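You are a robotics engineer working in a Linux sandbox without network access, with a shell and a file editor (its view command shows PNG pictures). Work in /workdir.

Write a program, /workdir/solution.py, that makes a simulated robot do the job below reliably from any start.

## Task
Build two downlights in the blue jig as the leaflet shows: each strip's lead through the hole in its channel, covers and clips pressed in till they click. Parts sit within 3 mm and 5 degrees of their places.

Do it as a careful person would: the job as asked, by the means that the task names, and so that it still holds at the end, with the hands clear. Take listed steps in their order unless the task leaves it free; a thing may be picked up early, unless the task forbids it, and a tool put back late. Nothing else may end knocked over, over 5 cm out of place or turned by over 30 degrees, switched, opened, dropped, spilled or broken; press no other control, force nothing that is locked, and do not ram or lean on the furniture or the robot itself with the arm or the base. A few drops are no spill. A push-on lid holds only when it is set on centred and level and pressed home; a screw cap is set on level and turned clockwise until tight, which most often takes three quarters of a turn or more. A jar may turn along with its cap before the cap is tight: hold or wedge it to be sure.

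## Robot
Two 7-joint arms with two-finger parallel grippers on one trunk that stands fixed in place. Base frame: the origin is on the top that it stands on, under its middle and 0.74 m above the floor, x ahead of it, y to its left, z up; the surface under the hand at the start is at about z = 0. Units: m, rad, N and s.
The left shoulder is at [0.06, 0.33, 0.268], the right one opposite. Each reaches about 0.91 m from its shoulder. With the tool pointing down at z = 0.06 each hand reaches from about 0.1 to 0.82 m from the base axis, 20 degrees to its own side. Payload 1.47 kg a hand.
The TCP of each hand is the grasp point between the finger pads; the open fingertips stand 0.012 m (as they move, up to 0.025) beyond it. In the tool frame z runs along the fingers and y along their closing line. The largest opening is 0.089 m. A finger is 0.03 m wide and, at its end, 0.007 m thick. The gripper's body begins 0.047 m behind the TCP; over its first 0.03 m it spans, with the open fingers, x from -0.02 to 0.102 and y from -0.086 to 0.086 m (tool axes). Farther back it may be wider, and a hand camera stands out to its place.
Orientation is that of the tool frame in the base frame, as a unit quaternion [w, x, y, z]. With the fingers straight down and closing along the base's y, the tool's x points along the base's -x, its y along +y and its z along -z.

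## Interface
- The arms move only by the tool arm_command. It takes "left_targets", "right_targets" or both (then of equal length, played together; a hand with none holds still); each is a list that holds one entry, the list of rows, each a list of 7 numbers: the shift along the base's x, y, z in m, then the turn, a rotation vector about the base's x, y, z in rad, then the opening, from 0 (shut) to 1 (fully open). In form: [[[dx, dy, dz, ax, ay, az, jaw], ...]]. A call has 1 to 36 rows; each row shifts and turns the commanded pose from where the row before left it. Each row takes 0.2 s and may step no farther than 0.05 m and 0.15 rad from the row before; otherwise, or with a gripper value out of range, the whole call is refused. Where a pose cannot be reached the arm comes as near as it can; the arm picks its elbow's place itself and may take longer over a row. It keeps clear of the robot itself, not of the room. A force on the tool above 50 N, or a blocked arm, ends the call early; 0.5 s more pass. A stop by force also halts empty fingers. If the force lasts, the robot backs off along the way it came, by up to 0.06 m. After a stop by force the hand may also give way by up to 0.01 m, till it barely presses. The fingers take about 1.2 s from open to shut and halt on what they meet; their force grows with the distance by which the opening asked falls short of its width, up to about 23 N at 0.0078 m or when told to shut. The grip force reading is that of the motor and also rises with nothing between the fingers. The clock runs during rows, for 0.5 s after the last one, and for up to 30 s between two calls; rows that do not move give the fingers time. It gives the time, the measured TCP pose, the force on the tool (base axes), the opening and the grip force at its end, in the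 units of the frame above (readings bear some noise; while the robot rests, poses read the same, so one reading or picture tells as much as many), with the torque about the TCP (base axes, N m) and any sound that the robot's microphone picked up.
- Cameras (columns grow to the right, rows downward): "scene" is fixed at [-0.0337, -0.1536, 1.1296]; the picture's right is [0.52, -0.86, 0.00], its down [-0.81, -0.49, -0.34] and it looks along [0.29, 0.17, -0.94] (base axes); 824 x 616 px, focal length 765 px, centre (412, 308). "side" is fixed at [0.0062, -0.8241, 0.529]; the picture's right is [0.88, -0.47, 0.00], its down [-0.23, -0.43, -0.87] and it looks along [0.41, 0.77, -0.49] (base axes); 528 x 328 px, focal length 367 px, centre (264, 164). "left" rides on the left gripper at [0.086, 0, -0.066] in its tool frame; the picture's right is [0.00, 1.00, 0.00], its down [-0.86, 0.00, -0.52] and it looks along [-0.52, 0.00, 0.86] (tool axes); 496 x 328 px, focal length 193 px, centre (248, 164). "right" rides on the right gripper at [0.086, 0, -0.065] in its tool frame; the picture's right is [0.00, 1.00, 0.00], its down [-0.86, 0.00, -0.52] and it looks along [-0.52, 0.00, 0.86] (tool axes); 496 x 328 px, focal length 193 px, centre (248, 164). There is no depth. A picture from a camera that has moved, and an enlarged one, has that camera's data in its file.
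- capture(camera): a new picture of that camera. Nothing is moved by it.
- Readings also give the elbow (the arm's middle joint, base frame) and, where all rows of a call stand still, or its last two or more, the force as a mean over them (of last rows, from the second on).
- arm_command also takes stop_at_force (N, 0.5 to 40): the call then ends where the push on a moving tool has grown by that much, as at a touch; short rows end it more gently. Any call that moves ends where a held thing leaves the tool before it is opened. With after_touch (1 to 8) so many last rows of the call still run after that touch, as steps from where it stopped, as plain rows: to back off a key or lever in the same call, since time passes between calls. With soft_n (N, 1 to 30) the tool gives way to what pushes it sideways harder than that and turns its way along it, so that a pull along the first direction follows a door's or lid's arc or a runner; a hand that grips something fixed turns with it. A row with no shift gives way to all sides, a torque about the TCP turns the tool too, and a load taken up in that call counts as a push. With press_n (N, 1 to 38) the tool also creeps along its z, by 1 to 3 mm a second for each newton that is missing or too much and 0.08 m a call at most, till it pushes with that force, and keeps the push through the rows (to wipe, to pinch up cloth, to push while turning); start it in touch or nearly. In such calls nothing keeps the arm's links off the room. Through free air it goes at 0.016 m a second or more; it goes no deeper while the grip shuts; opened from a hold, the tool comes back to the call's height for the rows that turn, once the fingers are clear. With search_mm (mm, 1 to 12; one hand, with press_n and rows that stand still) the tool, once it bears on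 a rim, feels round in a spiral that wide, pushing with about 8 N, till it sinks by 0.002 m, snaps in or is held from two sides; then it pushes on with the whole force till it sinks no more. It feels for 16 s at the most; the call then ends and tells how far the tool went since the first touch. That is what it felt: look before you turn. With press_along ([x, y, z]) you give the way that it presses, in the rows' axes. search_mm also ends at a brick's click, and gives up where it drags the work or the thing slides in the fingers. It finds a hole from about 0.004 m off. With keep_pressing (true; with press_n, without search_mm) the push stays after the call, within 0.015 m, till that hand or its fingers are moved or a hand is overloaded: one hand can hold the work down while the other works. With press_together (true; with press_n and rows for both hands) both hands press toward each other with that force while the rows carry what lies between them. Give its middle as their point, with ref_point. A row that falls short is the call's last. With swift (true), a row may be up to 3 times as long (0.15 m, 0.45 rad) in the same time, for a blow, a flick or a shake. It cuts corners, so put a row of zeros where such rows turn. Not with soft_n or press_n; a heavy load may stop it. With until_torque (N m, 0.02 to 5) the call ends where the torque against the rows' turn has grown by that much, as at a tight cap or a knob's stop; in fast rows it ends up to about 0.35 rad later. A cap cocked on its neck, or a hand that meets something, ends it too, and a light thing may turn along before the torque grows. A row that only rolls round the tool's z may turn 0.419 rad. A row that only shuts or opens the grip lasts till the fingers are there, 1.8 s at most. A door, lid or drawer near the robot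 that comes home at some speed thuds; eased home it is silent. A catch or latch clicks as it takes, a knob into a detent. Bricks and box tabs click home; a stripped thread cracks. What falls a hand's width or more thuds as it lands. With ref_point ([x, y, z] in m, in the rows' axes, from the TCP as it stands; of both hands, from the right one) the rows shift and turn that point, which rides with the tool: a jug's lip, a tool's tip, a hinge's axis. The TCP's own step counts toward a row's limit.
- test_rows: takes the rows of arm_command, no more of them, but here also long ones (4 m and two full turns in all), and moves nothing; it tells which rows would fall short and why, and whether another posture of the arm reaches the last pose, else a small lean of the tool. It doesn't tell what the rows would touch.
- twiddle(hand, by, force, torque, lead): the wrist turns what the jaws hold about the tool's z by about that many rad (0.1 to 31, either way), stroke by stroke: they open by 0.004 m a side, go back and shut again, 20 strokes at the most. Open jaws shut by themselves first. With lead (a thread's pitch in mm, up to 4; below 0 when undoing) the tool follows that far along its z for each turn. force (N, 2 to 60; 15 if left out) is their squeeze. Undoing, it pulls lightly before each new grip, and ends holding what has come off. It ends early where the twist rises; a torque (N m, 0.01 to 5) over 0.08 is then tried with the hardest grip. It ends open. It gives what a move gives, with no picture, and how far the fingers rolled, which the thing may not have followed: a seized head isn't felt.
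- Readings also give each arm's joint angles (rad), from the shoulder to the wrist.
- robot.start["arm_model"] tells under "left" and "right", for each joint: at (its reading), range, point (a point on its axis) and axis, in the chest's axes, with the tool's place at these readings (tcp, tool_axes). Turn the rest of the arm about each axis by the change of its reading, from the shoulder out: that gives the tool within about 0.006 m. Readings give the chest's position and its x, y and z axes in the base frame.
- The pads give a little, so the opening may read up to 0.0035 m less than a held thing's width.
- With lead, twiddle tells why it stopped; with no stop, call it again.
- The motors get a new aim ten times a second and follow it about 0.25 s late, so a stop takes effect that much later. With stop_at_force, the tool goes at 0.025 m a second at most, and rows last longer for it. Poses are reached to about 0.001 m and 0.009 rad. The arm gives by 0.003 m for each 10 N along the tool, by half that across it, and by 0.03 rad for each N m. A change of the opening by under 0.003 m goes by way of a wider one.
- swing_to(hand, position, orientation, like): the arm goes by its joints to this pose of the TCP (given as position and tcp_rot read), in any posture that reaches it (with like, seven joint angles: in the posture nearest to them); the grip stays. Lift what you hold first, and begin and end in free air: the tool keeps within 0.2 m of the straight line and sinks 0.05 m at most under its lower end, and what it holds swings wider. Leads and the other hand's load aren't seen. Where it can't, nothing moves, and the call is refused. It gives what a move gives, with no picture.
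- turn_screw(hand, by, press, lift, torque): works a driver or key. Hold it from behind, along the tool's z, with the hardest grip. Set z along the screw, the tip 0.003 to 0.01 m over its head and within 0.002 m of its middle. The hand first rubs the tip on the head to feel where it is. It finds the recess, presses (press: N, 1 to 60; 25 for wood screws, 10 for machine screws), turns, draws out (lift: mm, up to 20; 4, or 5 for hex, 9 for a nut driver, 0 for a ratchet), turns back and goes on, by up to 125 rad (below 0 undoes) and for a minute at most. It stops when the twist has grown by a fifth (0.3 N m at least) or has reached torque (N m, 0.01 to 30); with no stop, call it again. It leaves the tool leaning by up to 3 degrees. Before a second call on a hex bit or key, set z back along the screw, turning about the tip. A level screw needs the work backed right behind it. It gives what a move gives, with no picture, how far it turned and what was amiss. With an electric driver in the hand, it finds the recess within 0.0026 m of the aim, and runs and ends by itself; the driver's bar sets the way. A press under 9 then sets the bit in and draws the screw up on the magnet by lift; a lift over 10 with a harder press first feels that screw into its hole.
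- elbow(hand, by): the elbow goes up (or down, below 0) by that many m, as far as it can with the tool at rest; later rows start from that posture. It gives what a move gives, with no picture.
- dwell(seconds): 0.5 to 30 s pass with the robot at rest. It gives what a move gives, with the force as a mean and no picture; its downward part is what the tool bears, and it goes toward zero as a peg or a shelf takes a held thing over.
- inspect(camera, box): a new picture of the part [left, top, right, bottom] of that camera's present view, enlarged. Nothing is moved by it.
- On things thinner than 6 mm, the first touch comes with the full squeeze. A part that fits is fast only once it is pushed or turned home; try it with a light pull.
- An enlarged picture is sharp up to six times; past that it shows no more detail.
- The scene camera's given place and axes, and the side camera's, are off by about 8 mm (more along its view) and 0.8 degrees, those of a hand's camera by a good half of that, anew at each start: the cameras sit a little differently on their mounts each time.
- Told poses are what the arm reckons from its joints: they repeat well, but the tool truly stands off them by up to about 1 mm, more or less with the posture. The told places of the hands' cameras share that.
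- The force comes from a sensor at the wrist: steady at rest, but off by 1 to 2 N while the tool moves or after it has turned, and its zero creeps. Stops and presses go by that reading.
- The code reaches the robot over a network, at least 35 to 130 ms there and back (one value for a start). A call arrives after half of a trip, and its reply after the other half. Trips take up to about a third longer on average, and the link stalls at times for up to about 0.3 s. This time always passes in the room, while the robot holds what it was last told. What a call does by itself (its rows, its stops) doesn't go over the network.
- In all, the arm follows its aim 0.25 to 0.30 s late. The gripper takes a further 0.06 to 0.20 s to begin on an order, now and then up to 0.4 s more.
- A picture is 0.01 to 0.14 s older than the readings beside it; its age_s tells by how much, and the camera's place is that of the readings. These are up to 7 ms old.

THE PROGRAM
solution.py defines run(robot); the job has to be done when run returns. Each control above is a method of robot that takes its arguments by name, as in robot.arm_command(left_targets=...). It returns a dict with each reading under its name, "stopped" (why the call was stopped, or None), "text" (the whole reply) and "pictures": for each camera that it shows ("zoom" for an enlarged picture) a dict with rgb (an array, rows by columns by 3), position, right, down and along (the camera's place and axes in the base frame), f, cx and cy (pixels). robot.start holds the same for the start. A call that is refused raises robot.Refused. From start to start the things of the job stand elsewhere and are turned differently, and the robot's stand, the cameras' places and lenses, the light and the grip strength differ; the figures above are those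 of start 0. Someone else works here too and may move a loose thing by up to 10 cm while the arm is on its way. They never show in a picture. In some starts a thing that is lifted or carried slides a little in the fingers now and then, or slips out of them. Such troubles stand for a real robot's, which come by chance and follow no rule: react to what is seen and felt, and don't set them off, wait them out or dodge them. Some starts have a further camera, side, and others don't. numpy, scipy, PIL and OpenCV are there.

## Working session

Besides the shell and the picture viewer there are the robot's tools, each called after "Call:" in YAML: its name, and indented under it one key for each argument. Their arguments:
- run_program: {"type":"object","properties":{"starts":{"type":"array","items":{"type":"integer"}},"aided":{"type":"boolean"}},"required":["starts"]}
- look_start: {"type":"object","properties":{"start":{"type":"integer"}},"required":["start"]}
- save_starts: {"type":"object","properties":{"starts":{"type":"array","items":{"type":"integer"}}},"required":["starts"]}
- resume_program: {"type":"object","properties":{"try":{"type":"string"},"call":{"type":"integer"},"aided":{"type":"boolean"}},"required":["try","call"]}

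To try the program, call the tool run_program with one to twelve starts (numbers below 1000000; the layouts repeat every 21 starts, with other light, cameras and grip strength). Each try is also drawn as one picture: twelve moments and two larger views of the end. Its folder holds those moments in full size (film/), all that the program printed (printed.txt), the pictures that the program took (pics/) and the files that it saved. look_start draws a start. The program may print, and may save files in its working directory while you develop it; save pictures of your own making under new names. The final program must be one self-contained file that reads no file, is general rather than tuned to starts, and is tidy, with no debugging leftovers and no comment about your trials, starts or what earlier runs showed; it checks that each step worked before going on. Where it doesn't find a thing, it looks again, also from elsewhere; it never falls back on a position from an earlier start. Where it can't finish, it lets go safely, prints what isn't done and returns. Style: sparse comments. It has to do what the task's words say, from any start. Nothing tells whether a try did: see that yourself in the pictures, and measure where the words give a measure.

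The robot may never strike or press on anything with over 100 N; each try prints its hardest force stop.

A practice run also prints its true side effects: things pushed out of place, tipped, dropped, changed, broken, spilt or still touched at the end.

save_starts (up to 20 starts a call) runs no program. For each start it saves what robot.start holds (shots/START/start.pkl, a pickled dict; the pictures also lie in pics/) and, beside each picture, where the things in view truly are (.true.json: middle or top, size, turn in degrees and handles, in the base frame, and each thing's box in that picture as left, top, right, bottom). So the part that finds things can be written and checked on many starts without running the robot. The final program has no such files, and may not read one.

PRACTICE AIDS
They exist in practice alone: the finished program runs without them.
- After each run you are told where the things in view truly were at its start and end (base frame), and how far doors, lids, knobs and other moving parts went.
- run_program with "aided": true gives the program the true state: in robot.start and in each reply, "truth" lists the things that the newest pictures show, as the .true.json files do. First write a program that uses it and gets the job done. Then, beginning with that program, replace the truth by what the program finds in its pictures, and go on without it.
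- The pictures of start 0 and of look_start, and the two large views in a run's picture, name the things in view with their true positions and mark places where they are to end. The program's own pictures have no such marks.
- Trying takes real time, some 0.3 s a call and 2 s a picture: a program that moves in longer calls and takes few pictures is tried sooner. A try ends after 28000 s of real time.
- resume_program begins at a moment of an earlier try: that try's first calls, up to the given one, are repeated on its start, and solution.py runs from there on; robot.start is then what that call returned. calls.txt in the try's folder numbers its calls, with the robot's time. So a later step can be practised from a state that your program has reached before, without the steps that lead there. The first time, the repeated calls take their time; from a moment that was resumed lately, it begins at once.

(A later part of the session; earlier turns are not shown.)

Call:
run_program:
  starts: [21,23,25,26,27,28,30,32,33,36,37,38]
  aided: true

```text
start 21: the program ran to its end; ended at 96 s after 109 calls; force stops 0; side effects: none; picture: runs/005_start21/film.png
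truly, at the start (base frame, m): downlight housing middle [0.257, 0.404, 0.024], turned -1.0 degrees; wired led strip middle [0.508, 0.367, 0.02], turned 89.0 degrees; channel reflector middle [0.182, -0.139, 0.011], turned -120.0 degrees; wired led strip middle [0.491, 0.582, 0.02], turned 121.0 degrees; channel reflector middle [0.465, -0.321, 0.011], turned -55.0 degrees; downlight housing middle [0.231, 0.598, 0.024], turned -179.0 degrees; wired led strip middle [0.357, 0.133, 0.03], turned -141.0 degrees; channel reflector middle [0.279, -0.193, 0.011], turned -101.0 degrees; wired led strip middle [0.309, 0.233, 0.024], turned 5.0 degrees; channel reflector middle [0.198, -0.383, 0.011], turned -74.0 degrees; channel cover middle [0.39, -0.065, 0.007], turned -1.0 degrees; spring clip middle [0.275, -0.086, 0.005], turned -111.0 degrees; channel cover middle [0.388, -0.163, 0.007], turned -22.0 degrees; spring clip middle [0.378, 0.054, 0.008], turned -168.0 degrees; channel cover middle [0.061, -0.193, 0.007], turned -84.0 degrees; spring clip middle [0.371, 0.013, 0.011], turned -171.0 degrees
truly, at the end (base frame, m): downlight housing middle [0.257, 0.404, 0.024], turned -1.0 degrees; wired led strip middle [0.508, 0.367, 0.02], turned 89.0 degrees; channel reflector middle [0.182, -0.139, 0.011], turned -120.0 degrees; wired led strip middle [0.491, 0.582, 0.02], turned 121.0 degrees; channel reflector middle [0.465, -0.321, 0.011], turned -55.0 degrees; downlight housing middle [0.231, 0.598, 0.024], turned -179.0 degrees; wired led strip middle [0.357, 0.133, 0.03], turned -141.0 degrees; channel reflector middle [0.279, -0.193, 0.011], turned -101.0 degrees; wired led strip middle [0.309, 0.233, 0.024], turned 5.0 degrees; channel reflector middle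 [0.198, -0.383, 0.011], turned -74.0 degrees; channel cover middle [0.39, -0.065, 0.007], turned -1.0 degrees; spring clip middle [0.275, -0.086, 0.005], turned -111.0 degrees; channel cover middle [0.388, -0.163, 0.007], turned -22.0 degrees; spring clip middle [0.378, 0.054, 0.008], turned -168.0 degrees; channel cover middle [0.061, -0.193, 0.007], turned -84.0 degrees; spring clip middle [0.371, 0.013, 0.011], turned -171.0 degrees
REAL 126 56

start 23: the program ran to its end; ended at 102 s after 112 calls; force stops 0; side effects: none; picture: runs/005_start23/film.png
truly, at the start (base frame, m): downlight housing middle [0.267, 0.263, 0.024], turned -2.0 degrees; wired led strip middle [0.587, 0.294, 0.02], turned -103.0 degrees; channel reflector middle [0.126, -0.054, 0.011], turned 125.0 degrees; wired led strip middle [0.49, 0.329, 0.034], turned 0.0 degrees; channel reflector middle [0.211, -0.183, 0.011], turned 13.0 degrees; downlight housing middle [0.316, 0.471, 0.024], turned -133.0 degrees; wired led strip middle [0.526, 0.459, 0.02], turned -84.0 degrees; channel reflector middle [0.325, -0.292, 0.011], turned -38.0 degrees; wired led strip middle [0.345, 0.115, 0.03], turned -65.0 degrees; channel reflector middle [0.437, -0.461, 0.011], turned -149.0 degrees; channel cover middle [0.439, -0.153, 0.007], turned -2.0 degrees; spring clip middle [0.434, -0.059, 0.005], turned 178.0 degrees; channel cover middle [0.181, -0.4, 0.007], turned 175.0 degrees; spring clip middle [0.309, -0.204, 0.005], turned -173.0 degrees; channel cover middle [0.465, -0.256, 0.007], turned 107.0 degrees; spring clip middle [0.422, 0.062, 0.011], turned -174.0 degrees
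truly, at the end (base frame, m): downlight housing middle [0.267, 0.263, 0.024], turned -2.0 degrees; wired led strip middle [0.587, 0.294, 0.02], turned -103.0 degrees; channel reflector middle [0.126, -0.054, 0.011], turned 125.0 degrees; wired led strip middle [0.49, 0.329, 0.034], turned 0.0 degrees; channel reflector middle [0.211, -0.183, 0.011], turned 13.0 degrees; downlight housing middle [0.316, 0.471, 0.024], turned -133.0 degrees; wired led strip middle [0.526, 0.459, 0.02], turned -84.0 degrees; channel reflector middle [0.325, -0.292, 0.011], turned -38.0 degrees; wired led strip middle [0.345, 0.115, 0.03], turned -65.0 degrees; channel reflector middle [0.437, -0.461, 0.011], turned -149.0 degrees; channel cover middle [0.439, -0.153, 0.007], turned -2.0 degrees; spring clip middle [0.434, -0.059, 0.005], turned 178.0 degrees; channel cover middle [0.181, -0.4, 0.007], turned 175.0 degrees; spring clip middle [0.309, -0.204, 0.005], turned -173.0 degrees; channel cover middle [0.465, -0.256, 0.007], turned 107.0 degrees; spring clip middle [0.422, 0.062, 0.011], turned -174.0 degrees
REAL 135 57

start 25: the program ran to its end; ended at 96 s after 109 calls; force stops 0; side effects: none; picture: runs/005_start25/film.png
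truly, at the start (base frame, m): downlight housing middle [0.305, 0.395, 0.024], turned 1.0 degrees; wired led strip middle [0.437, 0.609, 0.02], turned -61.0 degrees; channel reflector middle [0.134, 0.166, 0.011], turned 78.0 degrees; wired led strip middle [0.4, 0.31, 0.02], turned -168.0 degrees; channel reflector middle [0.197, -0.097, 0.011], turned 1.0 degrees; downlight housing middle [0.208, 0.559, 0.024], turned -81.0 degrees; wired led strip middle [0.49, 0.431, 0.034], turned 0.0 degrees; channel reflector middle [0.181, -0.253, 0.011], turned 81.0 degrees; wired led strip middle [0.305, 0.19, 0.03], turned 39.0 degrees; channel reflector middle [0.297, -0.25, 0.011], turned -58.0 degrees; channel cover middle [0.417, -0.001, 0.007], turned 30.0 degrees; spring clip middle [0.625, 0.47, 0.005], turned 138.0 degrees; channel cover middle [0.42, -0.093, 0.007], turned 1.0 degrees; spring clip middle [0.491, 0.065, 0.005], turned 173.0 degrees; channel cover middle [0.456, -0.161, 0.007], turned -1.0 degrees; spring clip middle [0.514, 0.163, 0.005], turned -76.0 degrees
truly, at the end (base frame, m): downlight housing middle [0.305, 0.395, 0.024], turned 1.0 degrees; wired led strip middle [0.437, 0.609, 0.02], turned -61.0 degrees; channel reflector middle [0.134, 0.166, 0.011], turned 78.0 degrees; wired led strip middle [0.4, 0.31, 0.02], turned -168.0 degrees; channel reflector middle [0.197, -0.097, 0.011], turned 1.0 degrees; downlight housing middle [0.208, 0.559, 0.024], turned -81.0 degrees; wired led strip middle [0.49, 0.431, 0.034], turned 0.0 degrees; channel reflector middle [0.181, -0.253, 0.011], turned 81.0 degrees; wired led strip middle [0.305, 0.19, 0.03], turned 39.0 degrees; channel reflector middle [0.297, -0.25, 0.011], turned -58.0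 degrees; channel cover middle [0.417, -0.001, 0.007], turned 30.0 degrees; spring clip middle [0.625, 0.47, 0.005], turned 138.0 degrees; channel cover middle [0.42, -0.093, 0.007], turned 1.0 degrees; spring clip middle [0.491, 0.065, 0.005], turned 173.0 degrees; channel cover middle [0.456, -0.161, 0.007], turned -1.0 degrees; spring clip middle [0.514, 0.163, 0.005], turned -76.0 degrees
REAL 125 56

start 26: the program ran to its end; ended at 92 s after 109 calls; force stops 0; side effects: none; picture: runs/005_start26/film.png
truly, at the start (base frame, m): downlight housing middle [0.301, 0.396, 0.024], turned 1.0 degrees; wired led strip middle [0.478, 0.52, 0.034], turned 7.0 degrees; channel reflector middle [0.106, -0.047, 0.011], turned 115.0 degrees; wired led strip middle [0.519, 0.602, 0.02], turned -149.0 degrees; channel reflector middle [0.246, -0.055, 0.011], turned -32.0 degrees; downlight housing middle [0.074, 0.531, 0.024], turned 33.0 degrees; wired led strip middle [0.328, 0.28, 0.03], turned -161.0 degrees; channel reflector middle [0.27, -0.163, 0.011], turned -36.0 degrees; wired led strip middle [0.5, 0.385, 0.013], turned 98.0 degrees; channel reflector middle [0.271, -0.314, 0.011], turned 39.0 degrees; channel cover middle [0.441, -0.024, 0.007], turned -3.0 degrees; spring clip middle [0.516, 0.192, 0.005], turned 0.0 degrees; channel cover middle [0.452, -0.088, 0.007], turned -4.0 degrees; spring clip middle [0.123, 0.101, 0.005], turned -94.0 degrees; channel cover middle [0.437, -0.161, 0.007], turned -1.0 degrees; spring clip middle [0.465, 0.026, 0.005], turned -174.0 degrees
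truly, at the end (base frame, m): downlight housing middle [0.301, 0.396, 0.024], turned 1.0 degrees; wired led strip middle [0.478, 0.52, 0.034], turned 7.0 degrees; channel reflector middle [0.106, -0.047, 0.011], turned 115.0 degrees; wired led strip middle [0.519, 0.602, 0.02], turned -149.0 degrees; channel reflector middle [0.246, -0.055, 0.011], turned -32.0 degrees; downlight housing middle [0.074, 0.531, 0.024], turned 33.0 degrees; wired led strip middle [0.328, 0.28, 0.03], turned -161.0 degrees; channel reflector middle [0.27, -0.163, 0.011], turned -36.0 degrees; wired led strip middle [0.5, 0.385, 0.013], turned 98.0 degrees; channel reflector middle [0.271, -0.314, 0.011], turned 39.0 degrees; channel cover middle [0.441, -0.024, 0.007], turned -3.0 degrees; spring clip middle [0.516, 0.192, 0.005], turned 0.0 degrees; channel cover middle [0.452, -0.088, 0.007], turned -4.0 degrees; spring clip middle [0.123, 0.101, 0.005], turned -94.0 degrees; channel cover middle [0.437, -0.161, 0.007], turned -1.0 degrees; spring clip middle [0.465, 0.026, 0.005], turned -174.0 degrees
REAL 118 56

start 27: the program ran to its end; ended at 104 s after 112 calls; force stops 0; side effects: none; picture: runs/005_start27/film.png
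truly, at the start (base frame, m): downlight housing middle [0.25, 0.267, 0.024], turned -26.0 degrees; wired led strip middle [0.549, 0.407, 0.02], turned 102.0 degrees; channel reflector middle [0.197, -0.106, 0.011], turned -2.0 degrees; wired led strip middle [0.454, 0.468, 0.02], turned -2.0 degrees; channel reflector middle [0.187, -0.221, 0.011], turned 2.0 degrees; downlight housing middle [0.276, 0.521, 0.024], turned -168.0 degrees; wired led strip middle [0.463, 0.335, 0.034], turned -3.0 degrees; channel reflector middle [0.222, -0.429, 0.011], turned -176.0 degrees; wired led strip middle [0.245, 0.06, 0.03], turned 55.0 degrees; channel reflector middle [0.247, -0.33, 0.011], turned -13.0 degrees; channel cover middle [0.391, -0.104, 0.007], turned 13.0 degrees; spring clip middle [0.408, -0.04, 0.005], turned 4.0 degrees; channel cover middle [0.354, -0.222, 0.007], turned -84.0 degrees; spring clip middle [0.469, 0.124, 0.01], turned 176.0 degrees; channel cover middle [0.508, -0.278, 0.007], turned -179.0 degrees; spring clip middle [0.369, -0.004, 0.013], turned 180.0 degrees
truly, at the end (base frame, m): downlight housing middle [0.25, 0.267, 0.024], turned -26.0 degrees; wired led strip middle [0.549, 0.407, 0.02], turned 102.0 degrees; channel reflector middle [0.197, -0.106, 0.011], turned -2.0 degrees; wired led strip middle [0.454, 0.468, 0.02], turned -2.0 degrees; channel reflector middle [0.187, -0.221, 0.011], turned 2.0 degrees; downlight housing middle [0.276, 0.521, 0.024], turned -168.0 degrees; wired led strip middle [0.463, 0.335, 0.034], turned -3.0 degrees; channel reflector middle [0.222, -0.429, 0.011], turned -176.0 degrees; wired led strip middle [0.245, 0.06, 0.03], turned 55.0 degrees; channel reflector middle [0.247, -0.33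, 0.011], turned -13.0 degrees; channel cover middle [0.391, -0.104, 0.007], turned 13.0 degrees; spring clip middle [0.408, -0.04, 0.005], turned 4.0 degrees; channel cover middle [0.354, -0.222, 0.007], turned -84.0 degrees; spring clip middle [0.469, 0.124, 0.01], turned 176.0 degrees; channel cover middle [0.508, -0.278, 0.007], turned -179.0 degrees; spring clip middle [0.369, -0.004, 0.013], turned 180.0 degrees
REAL 128 57

start 28: the program ran to its end; ended at 100 s after 112 calls; force stops 0; side effects: none; picture: runs/005_start28/film.png
truly, at the start (base frame, m): downlight housing middle [0.304, 0.294, 0.024], turned 19.0 degrees; wired led strip middle [0.473, 0.22, 0.02], turned -97.0 degrees; channel reflector middle [0.155, -0.083, 0.011], turned 93.0 degrees; wired led strip middle [0.437, 0.048, 0.005], turned 92.0 degrees; channel reflector middle [0.26, -0.294, 0.011], turned 129.0 degrees; downlight housing middle [0.319, 0.473, 0.024], turned -180.0 degrees; wired led strip middle [0.493, 0.341, 0.034], turned 1.0 degrees; channel reflector middle [0.143, -0.455, 0.011], turned -14.0 degrees; wired led strip middle [0.501, 0.483, 0.02], turned -162.0 degrees; channel reflector middle [0.392, -0.324, 0.011], turned -156.0 degrees; channel cover middle [0.326, -0.148, 0.007], turned 174.0 degrees; spring clip middle [0.439, -0.178, 0.005], turned -17.0 degrees; channel cover middle [0.378, -0.459, 0.007], turned 93.0 degrees; spring clip middle [0.146, 0.129, 0.005], turned 30.0 degrees; channel cover middle [0.546, -0.332, 0.007], turned 87.0 degrees; spring clip middle [0.427, -0.046, 0.008], turned -180.0 degrees
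truly, at the end (base frame, m): downlight housing middle [0.304, 0.294, 0.024], turned 19.0 degrees; wired led strip middle [0.473, 0.22, 0.02], turned -97.0 degrees; channel reflector middle [0.155, -0.083, 0.011], turned 93.0 degrees; wired led strip middle [0.437, 0.048, 0.005], turned 92.0 degrees; channel reflector middle [0.26, -0.294, 0.011], turned 129.0 degrees; downlight housing middle [0.319, 0.473, 0.024], turned -180.0 degrees; wired led strip middle [0.493, 0.341, 0.034], turned 1.0 degrees; channel reflector middle [0.143, -0.455, 0.011], turned -14.0 degrees; wired led strip middle [0.501, 0.483, 0.02], turned -162.0 degrees; channel reflector middle [0.392, -0.324, 0.011], turned -156.0 degrees; channel cover middle [0.326, -0.148, 0.007], turned 174.0 degrees; spring clip middle [0.439, -0.178, 0.005], turned -17.0 degrees; channel cover middle [0.378, -0.459, 0.007], turned 93.0 degrees; spring clip middle [0.146, 0.129, 0.005], turned 30.0 degrees; channel cover middle [0.546, -0.332, 0.007], turned 87.0 degrees; spring clip middle [0.427, -0.046, 0.008], turned -180.0 degrees
REAL 126 57

start 30: the program ran to its end; ended at 99 s after 109 calls; force stops 0; side effects: none; picture: runs/005_start30/film.png
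truly, at the start (base frame, m): downlight housing middle [0.266, 0.347, 0.024], turned -4.0 degrees; wired led strip middle [0.502, 0.541, 0.02], turned 109.0 degrees; channel reflector middle [0.096, 0.12, 0.011], turned -149.0 degrees; wired led strip middle [0.443, 0.552, 0.02], turned 87.0 degrees; channel reflector middle [0.185, -0.059, 0.011], turned -1.0 degrees; downlight housing middle [0.23, 0.523, 0.024], turned 172.0 degrees; wired led strip middle [0.442, 0.331, 0.013], turned 82.0 degrees; channel reflector middle [0.159, -0.188, 0.011], turned -96.0 degrees; wired led strip middle [0.283, 0.138, 0.03], turned 115.0 degrees; channel reflector middle [0.263, -0.18, 0.011], turned 171.0 degrees; channel cover middle [0.404, -0.066, 0.007], turned 7.0 degrees; spring clip middle [0.142, 0.392, 0.005], turned -85.0 degrees; channel cover middle [0.378, -0.393, 0.007], turned -13.0 degrees; spring clip middle [0.201, 0.111, 0.015], turned -172.0 degrees; channel cover middle [0.21, -0.373, 0.007], turned -25.0 degrees; spring clip middle [0.342, -0.013, 0.014], turned 90.0 degrees
truly, at the end (base frame, m): downlight housing middle [0.266, 0.347, 0.024], turned -4.0 degrees; wired led strip middle [0.502, 0.541, 0.02], turned 109.0 degrees; channel reflector middle [0.096, 0.12, 0.011], turned -149.0 degrees; wired led strip middle [0.443, 0.552, 0.02], turned 87.0 degrees; channel reflector middle [0.185, -0.059, 0.011], turned -1.0 degrees; downlight housing middle [0.23, 0.523, 0.024], turned 172.0 degrees; wired led strip middle [0.442, 0.331, 0.013], turned 82.0 degrees; channel reflector middle [0.159, -0.188, 0.011], turned -96.0 degrees; wired led strip middle [0.283, 0.138, 0.03], turned 115.0 degrees; channel reflector middle [0.263, -0.18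, 0.011], turned 171.0 degrees; channel cover middle [0.404, -0.066, 0.007], turned 7.0 degrees; spring clip middle [0.142, 0.392, 0.005], turned -85.0 degrees; channel cover middle [0.378, -0.393, 0.007], turned -13.0 degrees; spring clip middle [0.201, 0.111, 0.015], turned -172.0 degrees; channel cover middle [0.21, -0.373, 0.007], turned -25.0 degrees; spring clip middle [0.342, -0.013, 0.014], turned 90.0 degrees
REAL 128 56

start 32: the program ran to its end; ended at 98 s after 112 calls; force stops 0; side effects: none; picture: runs/005_start32/film.png
truly, at the start (base frame, m): downlight housing middle [0.234, 0.264, 0.024], turned 11.0 degrees; wired led strip middle [0.42, 0.469, 0.02], turned -91.0 degrees; channel reflector middle [0.139, -0.161, 0.011], turned 36.0 degrees; wired led strip middle [0.519, 0.497, 0.02], turned 47.0 degrees; channel reflector middle [0.441, -0.429, 0.011], turned -167.0 degrees; downlight housing middle [0.232, 0.492, 0.024], turned -164.0 degrees; wired led strip middle [0.309, 0.098, 0.03], turned -133.0 degrees; channel reflector middle [0.257, -0.244, 0.011], turned 1.0 degrees; wired led strip middle [0.394, 0.221, 0.008], turned 50.0 degrees; channel reflector middle [0.286, -0.321, 0.011], turned 25.0 degrees; channel cover middle [0.448, -0.121, 0.007], turned 4.0 degrees; spring clip middle [0.301, -0.108, 0.005], turned 9.0 degrees; channel cover middle [0.411, -0.183, 0.007], turned 3.0 degrees; spring clip middle [0.234, 0.016, 0.008], turned -14.0 degrees; channel cover middle [0.439, -0.264, 0.007], turned 0.0 degrees; spring clip middle [0.479, 0.207, 0.005], turned -107.0 degrees
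truly, at the end (base frame, m): downlight housing middle [0.234, 0.264, 0.024], turned 11.0 degrees; wired led strip middle [0.42, 0.469, 0.02], turned -91.0 degrees; channel reflector middle [0.139, -0.161, 0.011], turned 36.0 degrees; wired led strip middle [0.519, 0.497, 0.02], turned 47.0 degrees; channel reflector middle [0.441, -0.429, 0.011], turned -167.0 degrees; downlight housing middle [0.232, 0.492, 0.024], turned -164.0 degrees; wired led strip middle [0.309, 0.098, 0.03], turned -133.0 degrees; channel reflector middle [0.257, -0.244, 0.011], turned 1.0 degrees; wired led strip middle [0.394, 0.221, 0.008], turned 50.0 degrees; channel reflector middle [0.286, -0.321, 0.011], turned 25.0 degrees; channel cover middle [0.448, -0.121, 0.007], turned 4.0 degrees; spring clip middle [0.301, -0.108, 0.005], turned 9.0 degrees; channel cover middle [0.411, -0.183, 0.007], turned 3.0 degrees; spring clip middle [0.234, 0.016, 0.008], turned -14.0 degrees; channel cover middle [0.439, -0.264, 0.007], turned 0.0 degrees; spring clip middle [0.479, 0.207, 0.005], turned -107.0 degrees
REAL 129 57

start 33: the program ran to its end; ended at 96 s after 112 calls; force stops 2, the hardest at 50 N; side effects: none; picture: runs/005_start33/film.png
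truly, at the start (base frame, m): downlight housing middle [0.201, 0.168, 0.025], turned 132.0 degrees; wired led strip middle [0.495, 0.091, 0.02], turned 79.0 degrees; channel reflector middle [0.122, -0.038, 0.011], turned -135.0 degrees; wired led strip middle [0.408, 0.083, 0.03], turned -95.0 degrees; channel reflector middle [0.207, -0.265, 0.011], turned 7.0 degrees; downlight housing middle [0.249, 0.423, 0.024], turned 127.0 degrees; wired led strip middle [0.38, -0.016, 0.03], turned 8.0 degrees; channel reflector middle [0.264, -0.367, 0.011], turned 32.0 degrees; wired led strip middle [0.519, 0.411, 0.02], turned 78.0 degrees; channel reflector middle [0.069, -0.43, 0.011], turned -13.0 degrees; channel cover middle [0.453, -0.219, 0.007], turned 0.0 degrees; spring clip middle [0.464, -0.162, 0.005], turned 19.0 degrees; channel cover middle [0.485, -0.43, 0.007], turned 168.0 degrees; spring clip middle [0.609, 0.16, 0.005], turned 169.0 degrees; channel cover middle [0.42, -0.322, 0.007], turned 129.0 degrees; spring clip middle [0.358, -0.187, 0.005], turned -96.0 degrees
truly, at the end (base frame, m): downlight housing middle [0.201, 0.168, 0.025], turned 132.0 degrees; wired led strip middle [0.495, 0.091, 0.02], turned 79.0 degrees; channel reflector middle [0.122, -0.038, 0.011], turned -135.0 degrees; wired led strip middle [0.408, 0.083, 0.03], turned -95.0 degrees; channel reflector middle [0.207, -0.265, 0.011], turned 7.0 degrees; downlight housing middle [0.249, 0.423, 0.024], turned 127.0 degrees; wired led strip middle [0.38, -0.016, 0.03], turned 8.0 degrees; channel reflector middle [0.264, -0.367, 0.011], turned 32.0 degrees; wired led strip middle [0.519, 0.411, 0.02], turned 78.0 degrees; channel reflector middle [0.069, -0.43, 0.011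], turned -13.0 degrees; channel cover middle [0.453, -0.219, 0.007], turned 0.0 degrees; spring clip middle [0.464, -0.162, 0.005], turned 19.0 degrees; channel cover middle [0.485, -0.43, 0.007], turned 168.0 degrees; spring clip middle [0.609, 0.16, 0.005], turned 169.0 degrees; channel cover middle [0.42, -0.322, 0.007], turned 129.0 degrees; spring clip middle [0.358, -0.187, 0.005], turned -96.0 degrees
REAL 126 57

start 36: the program ran to its end; ended at 104 s after 109 calls; force stops 0; side effects: none; picture: runs/005_start36/film.png
truly, at the start (base frame, m): downlight housing middle [0.312, 0.392, 0.024], turned 14.0 degrees; wired led strip middle [0.482, 0.529, 0.02], turned -108.0 degrees; channel reflector middle [0.154, 0.057, 0.011], turned 140.0 degrees; wired led strip middle [0.508, 0.299, 0.02], turned 79.0 degrees; channel reflector middle [0.348, -0.409, 0.011], turned -154.0 degrees; downlight housing middle [0.244, 0.602, 0.024], turned 71.0 degrees; wired led strip middle [0.434, 0.15, 0.01], turned 59.0 degrees; channel reflector middle [0.107, -0.174, 0.011], turned 30.0 degrees; wired led strip middle [0.3, 0.187, 0.03], turned 20.0 degrees; channel reflector middle [0.213, -0.251, 0.011], turned 88.0 degrees; channel cover middle [0.441, -0.068, 0.007], turned -4.0 degrees; spring clip middle [0.391, -0.022, 0.009], turned 76.0 degrees; channel cover middle [0.406, -0.146, 0.007], turned 21.0 degrees; spring clip middle [0.166, 0.149, 0.005], turned -45.0 degrees; channel cover middle [0.552, -0.224, 0.007], turned 1.0 degrees; spring clip middle [0.241, -0.07, 0.005], turned -156.0 degrees
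truly, at the end (base frame, m): downlight housing middle [0.312, 0.392, 0.024], turned 14.0 degrees; wired led strip middle [0.482, 0.529, 0.02], turned -108.0 degrees; channel reflector middle [0.154, 0.057, 0.011], turned 140.0 degrees; wired led strip middle [0.508, 0.299, 0.02], turned 79.0 degrees; channel reflector middle [0.348, -0.409, 0.011], turned -154.0 degrees; downlight housing middle [0.244, 0.602, 0.024], turned 71.0 degrees; wired led strip middle [0.434, 0.15, 0.01], turned 59.0 degrees; channel reflector middle [0.107, -0.174, 0.011], turned 30.0 degrees; wired led strip middle [0.3, 0.187, 0.03], turned 20.0 degrees; channel reflector middle [0.213, -0.251, 0.011], turned 88.0 degrees; channel cover middle [0.441, -0.068, 0.007], turned -4.0 degrees; spring clip middle [0.391, -0.022, 0.009], turned 76.0 degrees; channel cover middle [0.406, -0.146, 0.007], turned 21.0 degrees; spring clip middle [0.166, 0.149, 0.005], turned -45.0 degrees; channel cover middle [0.552, -0.224, 0.007], turned 1.0 degrees; spring clip middle [0.241, -0.07, 0.005], turned -156.0 degrees
REAL 128 56

start 37: the program ran to its end; ended at 103 s after 112 calls; force stops 0; side effects: none; picture: runs/005_start37/film.png
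truly, at the start (base frame, m): downlight housing middle [0.351, 0.326, 0.024], turned -3.0 degrees; wired led strip middle [0.395, 0.531, 0.02], turned 163.0 degrees; channel reflector middle [0.291, -0.11, 0.011], turned 9.0 degrees; wired led strip middle [0.609, 0.35, 0.02], turned -74.0 degrees; channel reflector middle [0.263, -0.196, 0.011], turned 7.0 degrees; downlight housing middle [0.158, 0.516, 0.024], turned -78.0 degrees; wired led strip middle [0.206, 0.146, 0.005], turned 94.0 degrees; channel reflector middle [0.199, -0.266, 0.011], turned 7.0 degrees; wired led strip middle [0.545, 0.471, 0.02], turned -131.0 degrees; channel reflector middle [0.19, -0.394, 0.011], turned 72.0 degrees; channel cover middle [0.449, -0.108, 0.007], turned -4.0 degrees; spring clip middle [0.433, -0.011, 0.005], turned 66.0 degrees; channel cover middle [0.426, -0.175, 0.007], turned -3.0 degrees; spring clip middle [0.455, 0.216, 0.005], turned -89.0 degrees; channel cover middle [0.426, -0.255, 0.007], turned -4.0 degrees; spring clip middle [0.204, 0.002, 0.005], turned 83.0 degrees
truly, at the end (base frame, m): downlight housing middle [0.351, 0.326, 0.024], turned -3.0 degrees; wired led strip middle [0.395, 0.531, 0.02], turned 163.0 degrees; channel reflector middle [0.291, -0.11, 0.011], turned 9.0 degrees; wired led strip middle [0.609, 0.35, 0.02], turned -74.0 degrees; channel reflector middle [0.263, -0.196, 0.011], turned 7.0 degrees; downlight housing middle [0.158, 0.516, 0.024], turned -78.0 degrees; wired led strip middle [0.206, 0.146, 0.005], turned 94.0 degrees; channel reflector middle [0.199, -0.266, 0.011], turned 7.0 degrees; wired led strip middle [0.545, 0.471, 0.02], turned -131.0 degrees; channel reflector middle [0.19, -0.394, 0.011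], turned 72.0 degrees; channel cover middle [0.449, -0.108, 0.007], turned -4.0 degrees; spring clip middle [0.433, -0.011, 0.005], turned 66.0 degrees; channel cover middle [0.426, -0.175, 0.007], turned -3.0 degrees; spring clip middle [0.455, 0.216, 0.005], turned -89.0 degrees; channel cover middle [0.426, -0.255, 0.007], turned -4.0 degrees; spring clip middle [0.204, 0.002, 0.005], turned 83.0 degrees
REAL 129 57

start 38: the program ran to its end; ended at 100 s after 112 calls; force stops 2, the hardest at 50 N; side effects: none; picture: runs/005_start38/film.png
truly, at the start (base frame, m): downlight housing middle [0.255, 0.195, 0.024], turned 1.0 degrees; wired led strip middle [0.44, 0.327, 0.034], turned 0.0 degrees; channel reflector middle [0.256, -0.499, 0.011], turned -26.0 degrees; wired led strip middle [0.482, 0.411, 0.02], turned 137.0 degrees; channel reflector middle [0.192, -0.261, 0.011], turned 25.0 degrees; downlight housing middle [0.231, 0.354, 0.024], turned 12.0 degrees; wired led strip middle [0.44, 0.231, 0.034], turned 0.0 degrees; channel reflector middle [0.241, -0.369, 0.011], turned 1.0 degrees; wired led strip middle [0.431, 0.145, 0.009], turned -74.0 degrees; channel reflector middle [0.239, -0.423, 0.011], turned -2.0 degrees; channel cover middle [0.392, -0.193, 0.007], turned -164.0 degrees; spring clip middle [0.152, 0.099, 0.005], turned 43.0 degrees; channel cover middle [0.37, -0.29, 0.007], turned 0.0 degrees; spring clip middle [0.294, 0.1, 0.015], turned -114.0 degrees; channel cover middle [0.382, -0.359, 0.007], turned 1.0 degrees; spring clip middle [0.193, -0.024, 0.015], turned 0.0 degrees
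truly, at the end (base frame, m): downlight housing middle [0.255, 0.195, 0.024], turned 1.0 degrees; wired led strip middle [0.44, 0.327, 0.034], turned 0.0 degrees; channel reflector middle [0.256, -0.499, 0.011], turned -26.0 degrees; wired led strip middle [0.482, 0.411, 0.02], turned 137.0 degrees; channel reflector middle [0.192, -0.261, 0.011], turned 25.0 degrees; downlight housing middle [0.231, 0.354, 0.024], turned 12.0 degrees; wired led strip middle [0.44, 0.231, 0.034], turned 0.0 degrees; channel reflector middle [0.241, -0.369, 0.011], turned 1.0 degrees; wired led strip middle [0.431, 0.145, 0.009], turned -74.0 degrees; channel reflector middle [0.239, -0.423, 0.011], turned -2.0 degrees; channel cover middle [0.392, -0.193, 0.007], turned -164.0 degrees; spring clip middle [0.152, 0.099, 0.005], turned 43.0 degrees; channel cover middle [0.37, -0.29, 0.007], turned 0.0 degrees; spring clip middle [0.294, 0.1, 0.015], turned -114.0 degrees; channel cover middle [0.382, -0.359, 0.007], turned 1.0 degrees; spring clip middle [0.193, -0.024, 0.015], turned 0.0 degrees
REAL 126 57
```

```bash
cd /workdir && ls && ls src dev runs && wc -l src/*.py dev/*.py
```

```text
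dev
mont.py
ortho.py
pics
runs
shots
solution.py
src
start0
truth.py
v
dev:
base0.py
collect1.py
g1.py
g2.py
g3.py
g4.py
g5.py
g6.py
g7.py
geo.py
jigT.pkl
kin0.py
m1.pkl

runs:
002_start1
003_start1
003_start2
003_start3
003_start4
004_start1
005_start21
005_start23
005_start25
005_start26
005_start27
005_start28
005_start30
005_start32
005_start33
005_start36
005_start37
005_start38

src:
a_math.py
b_shapes.py
c_vision.py
   98 src/a_math.py
  291 src/b_shapes.py
  233 src/c_vision.py
   46 dev/base0.py
  753 dev/collect1.py
    7 dev/g1.py
    3 dev/g2.py
   26 dev/g3.py
   25 dev/g4.py
   21 dev/g5.py
   15 dev/g6.py
    8 dev/g7.py
   94 dev/geo.py
   95 dev/kin0.py
 1715 total
```

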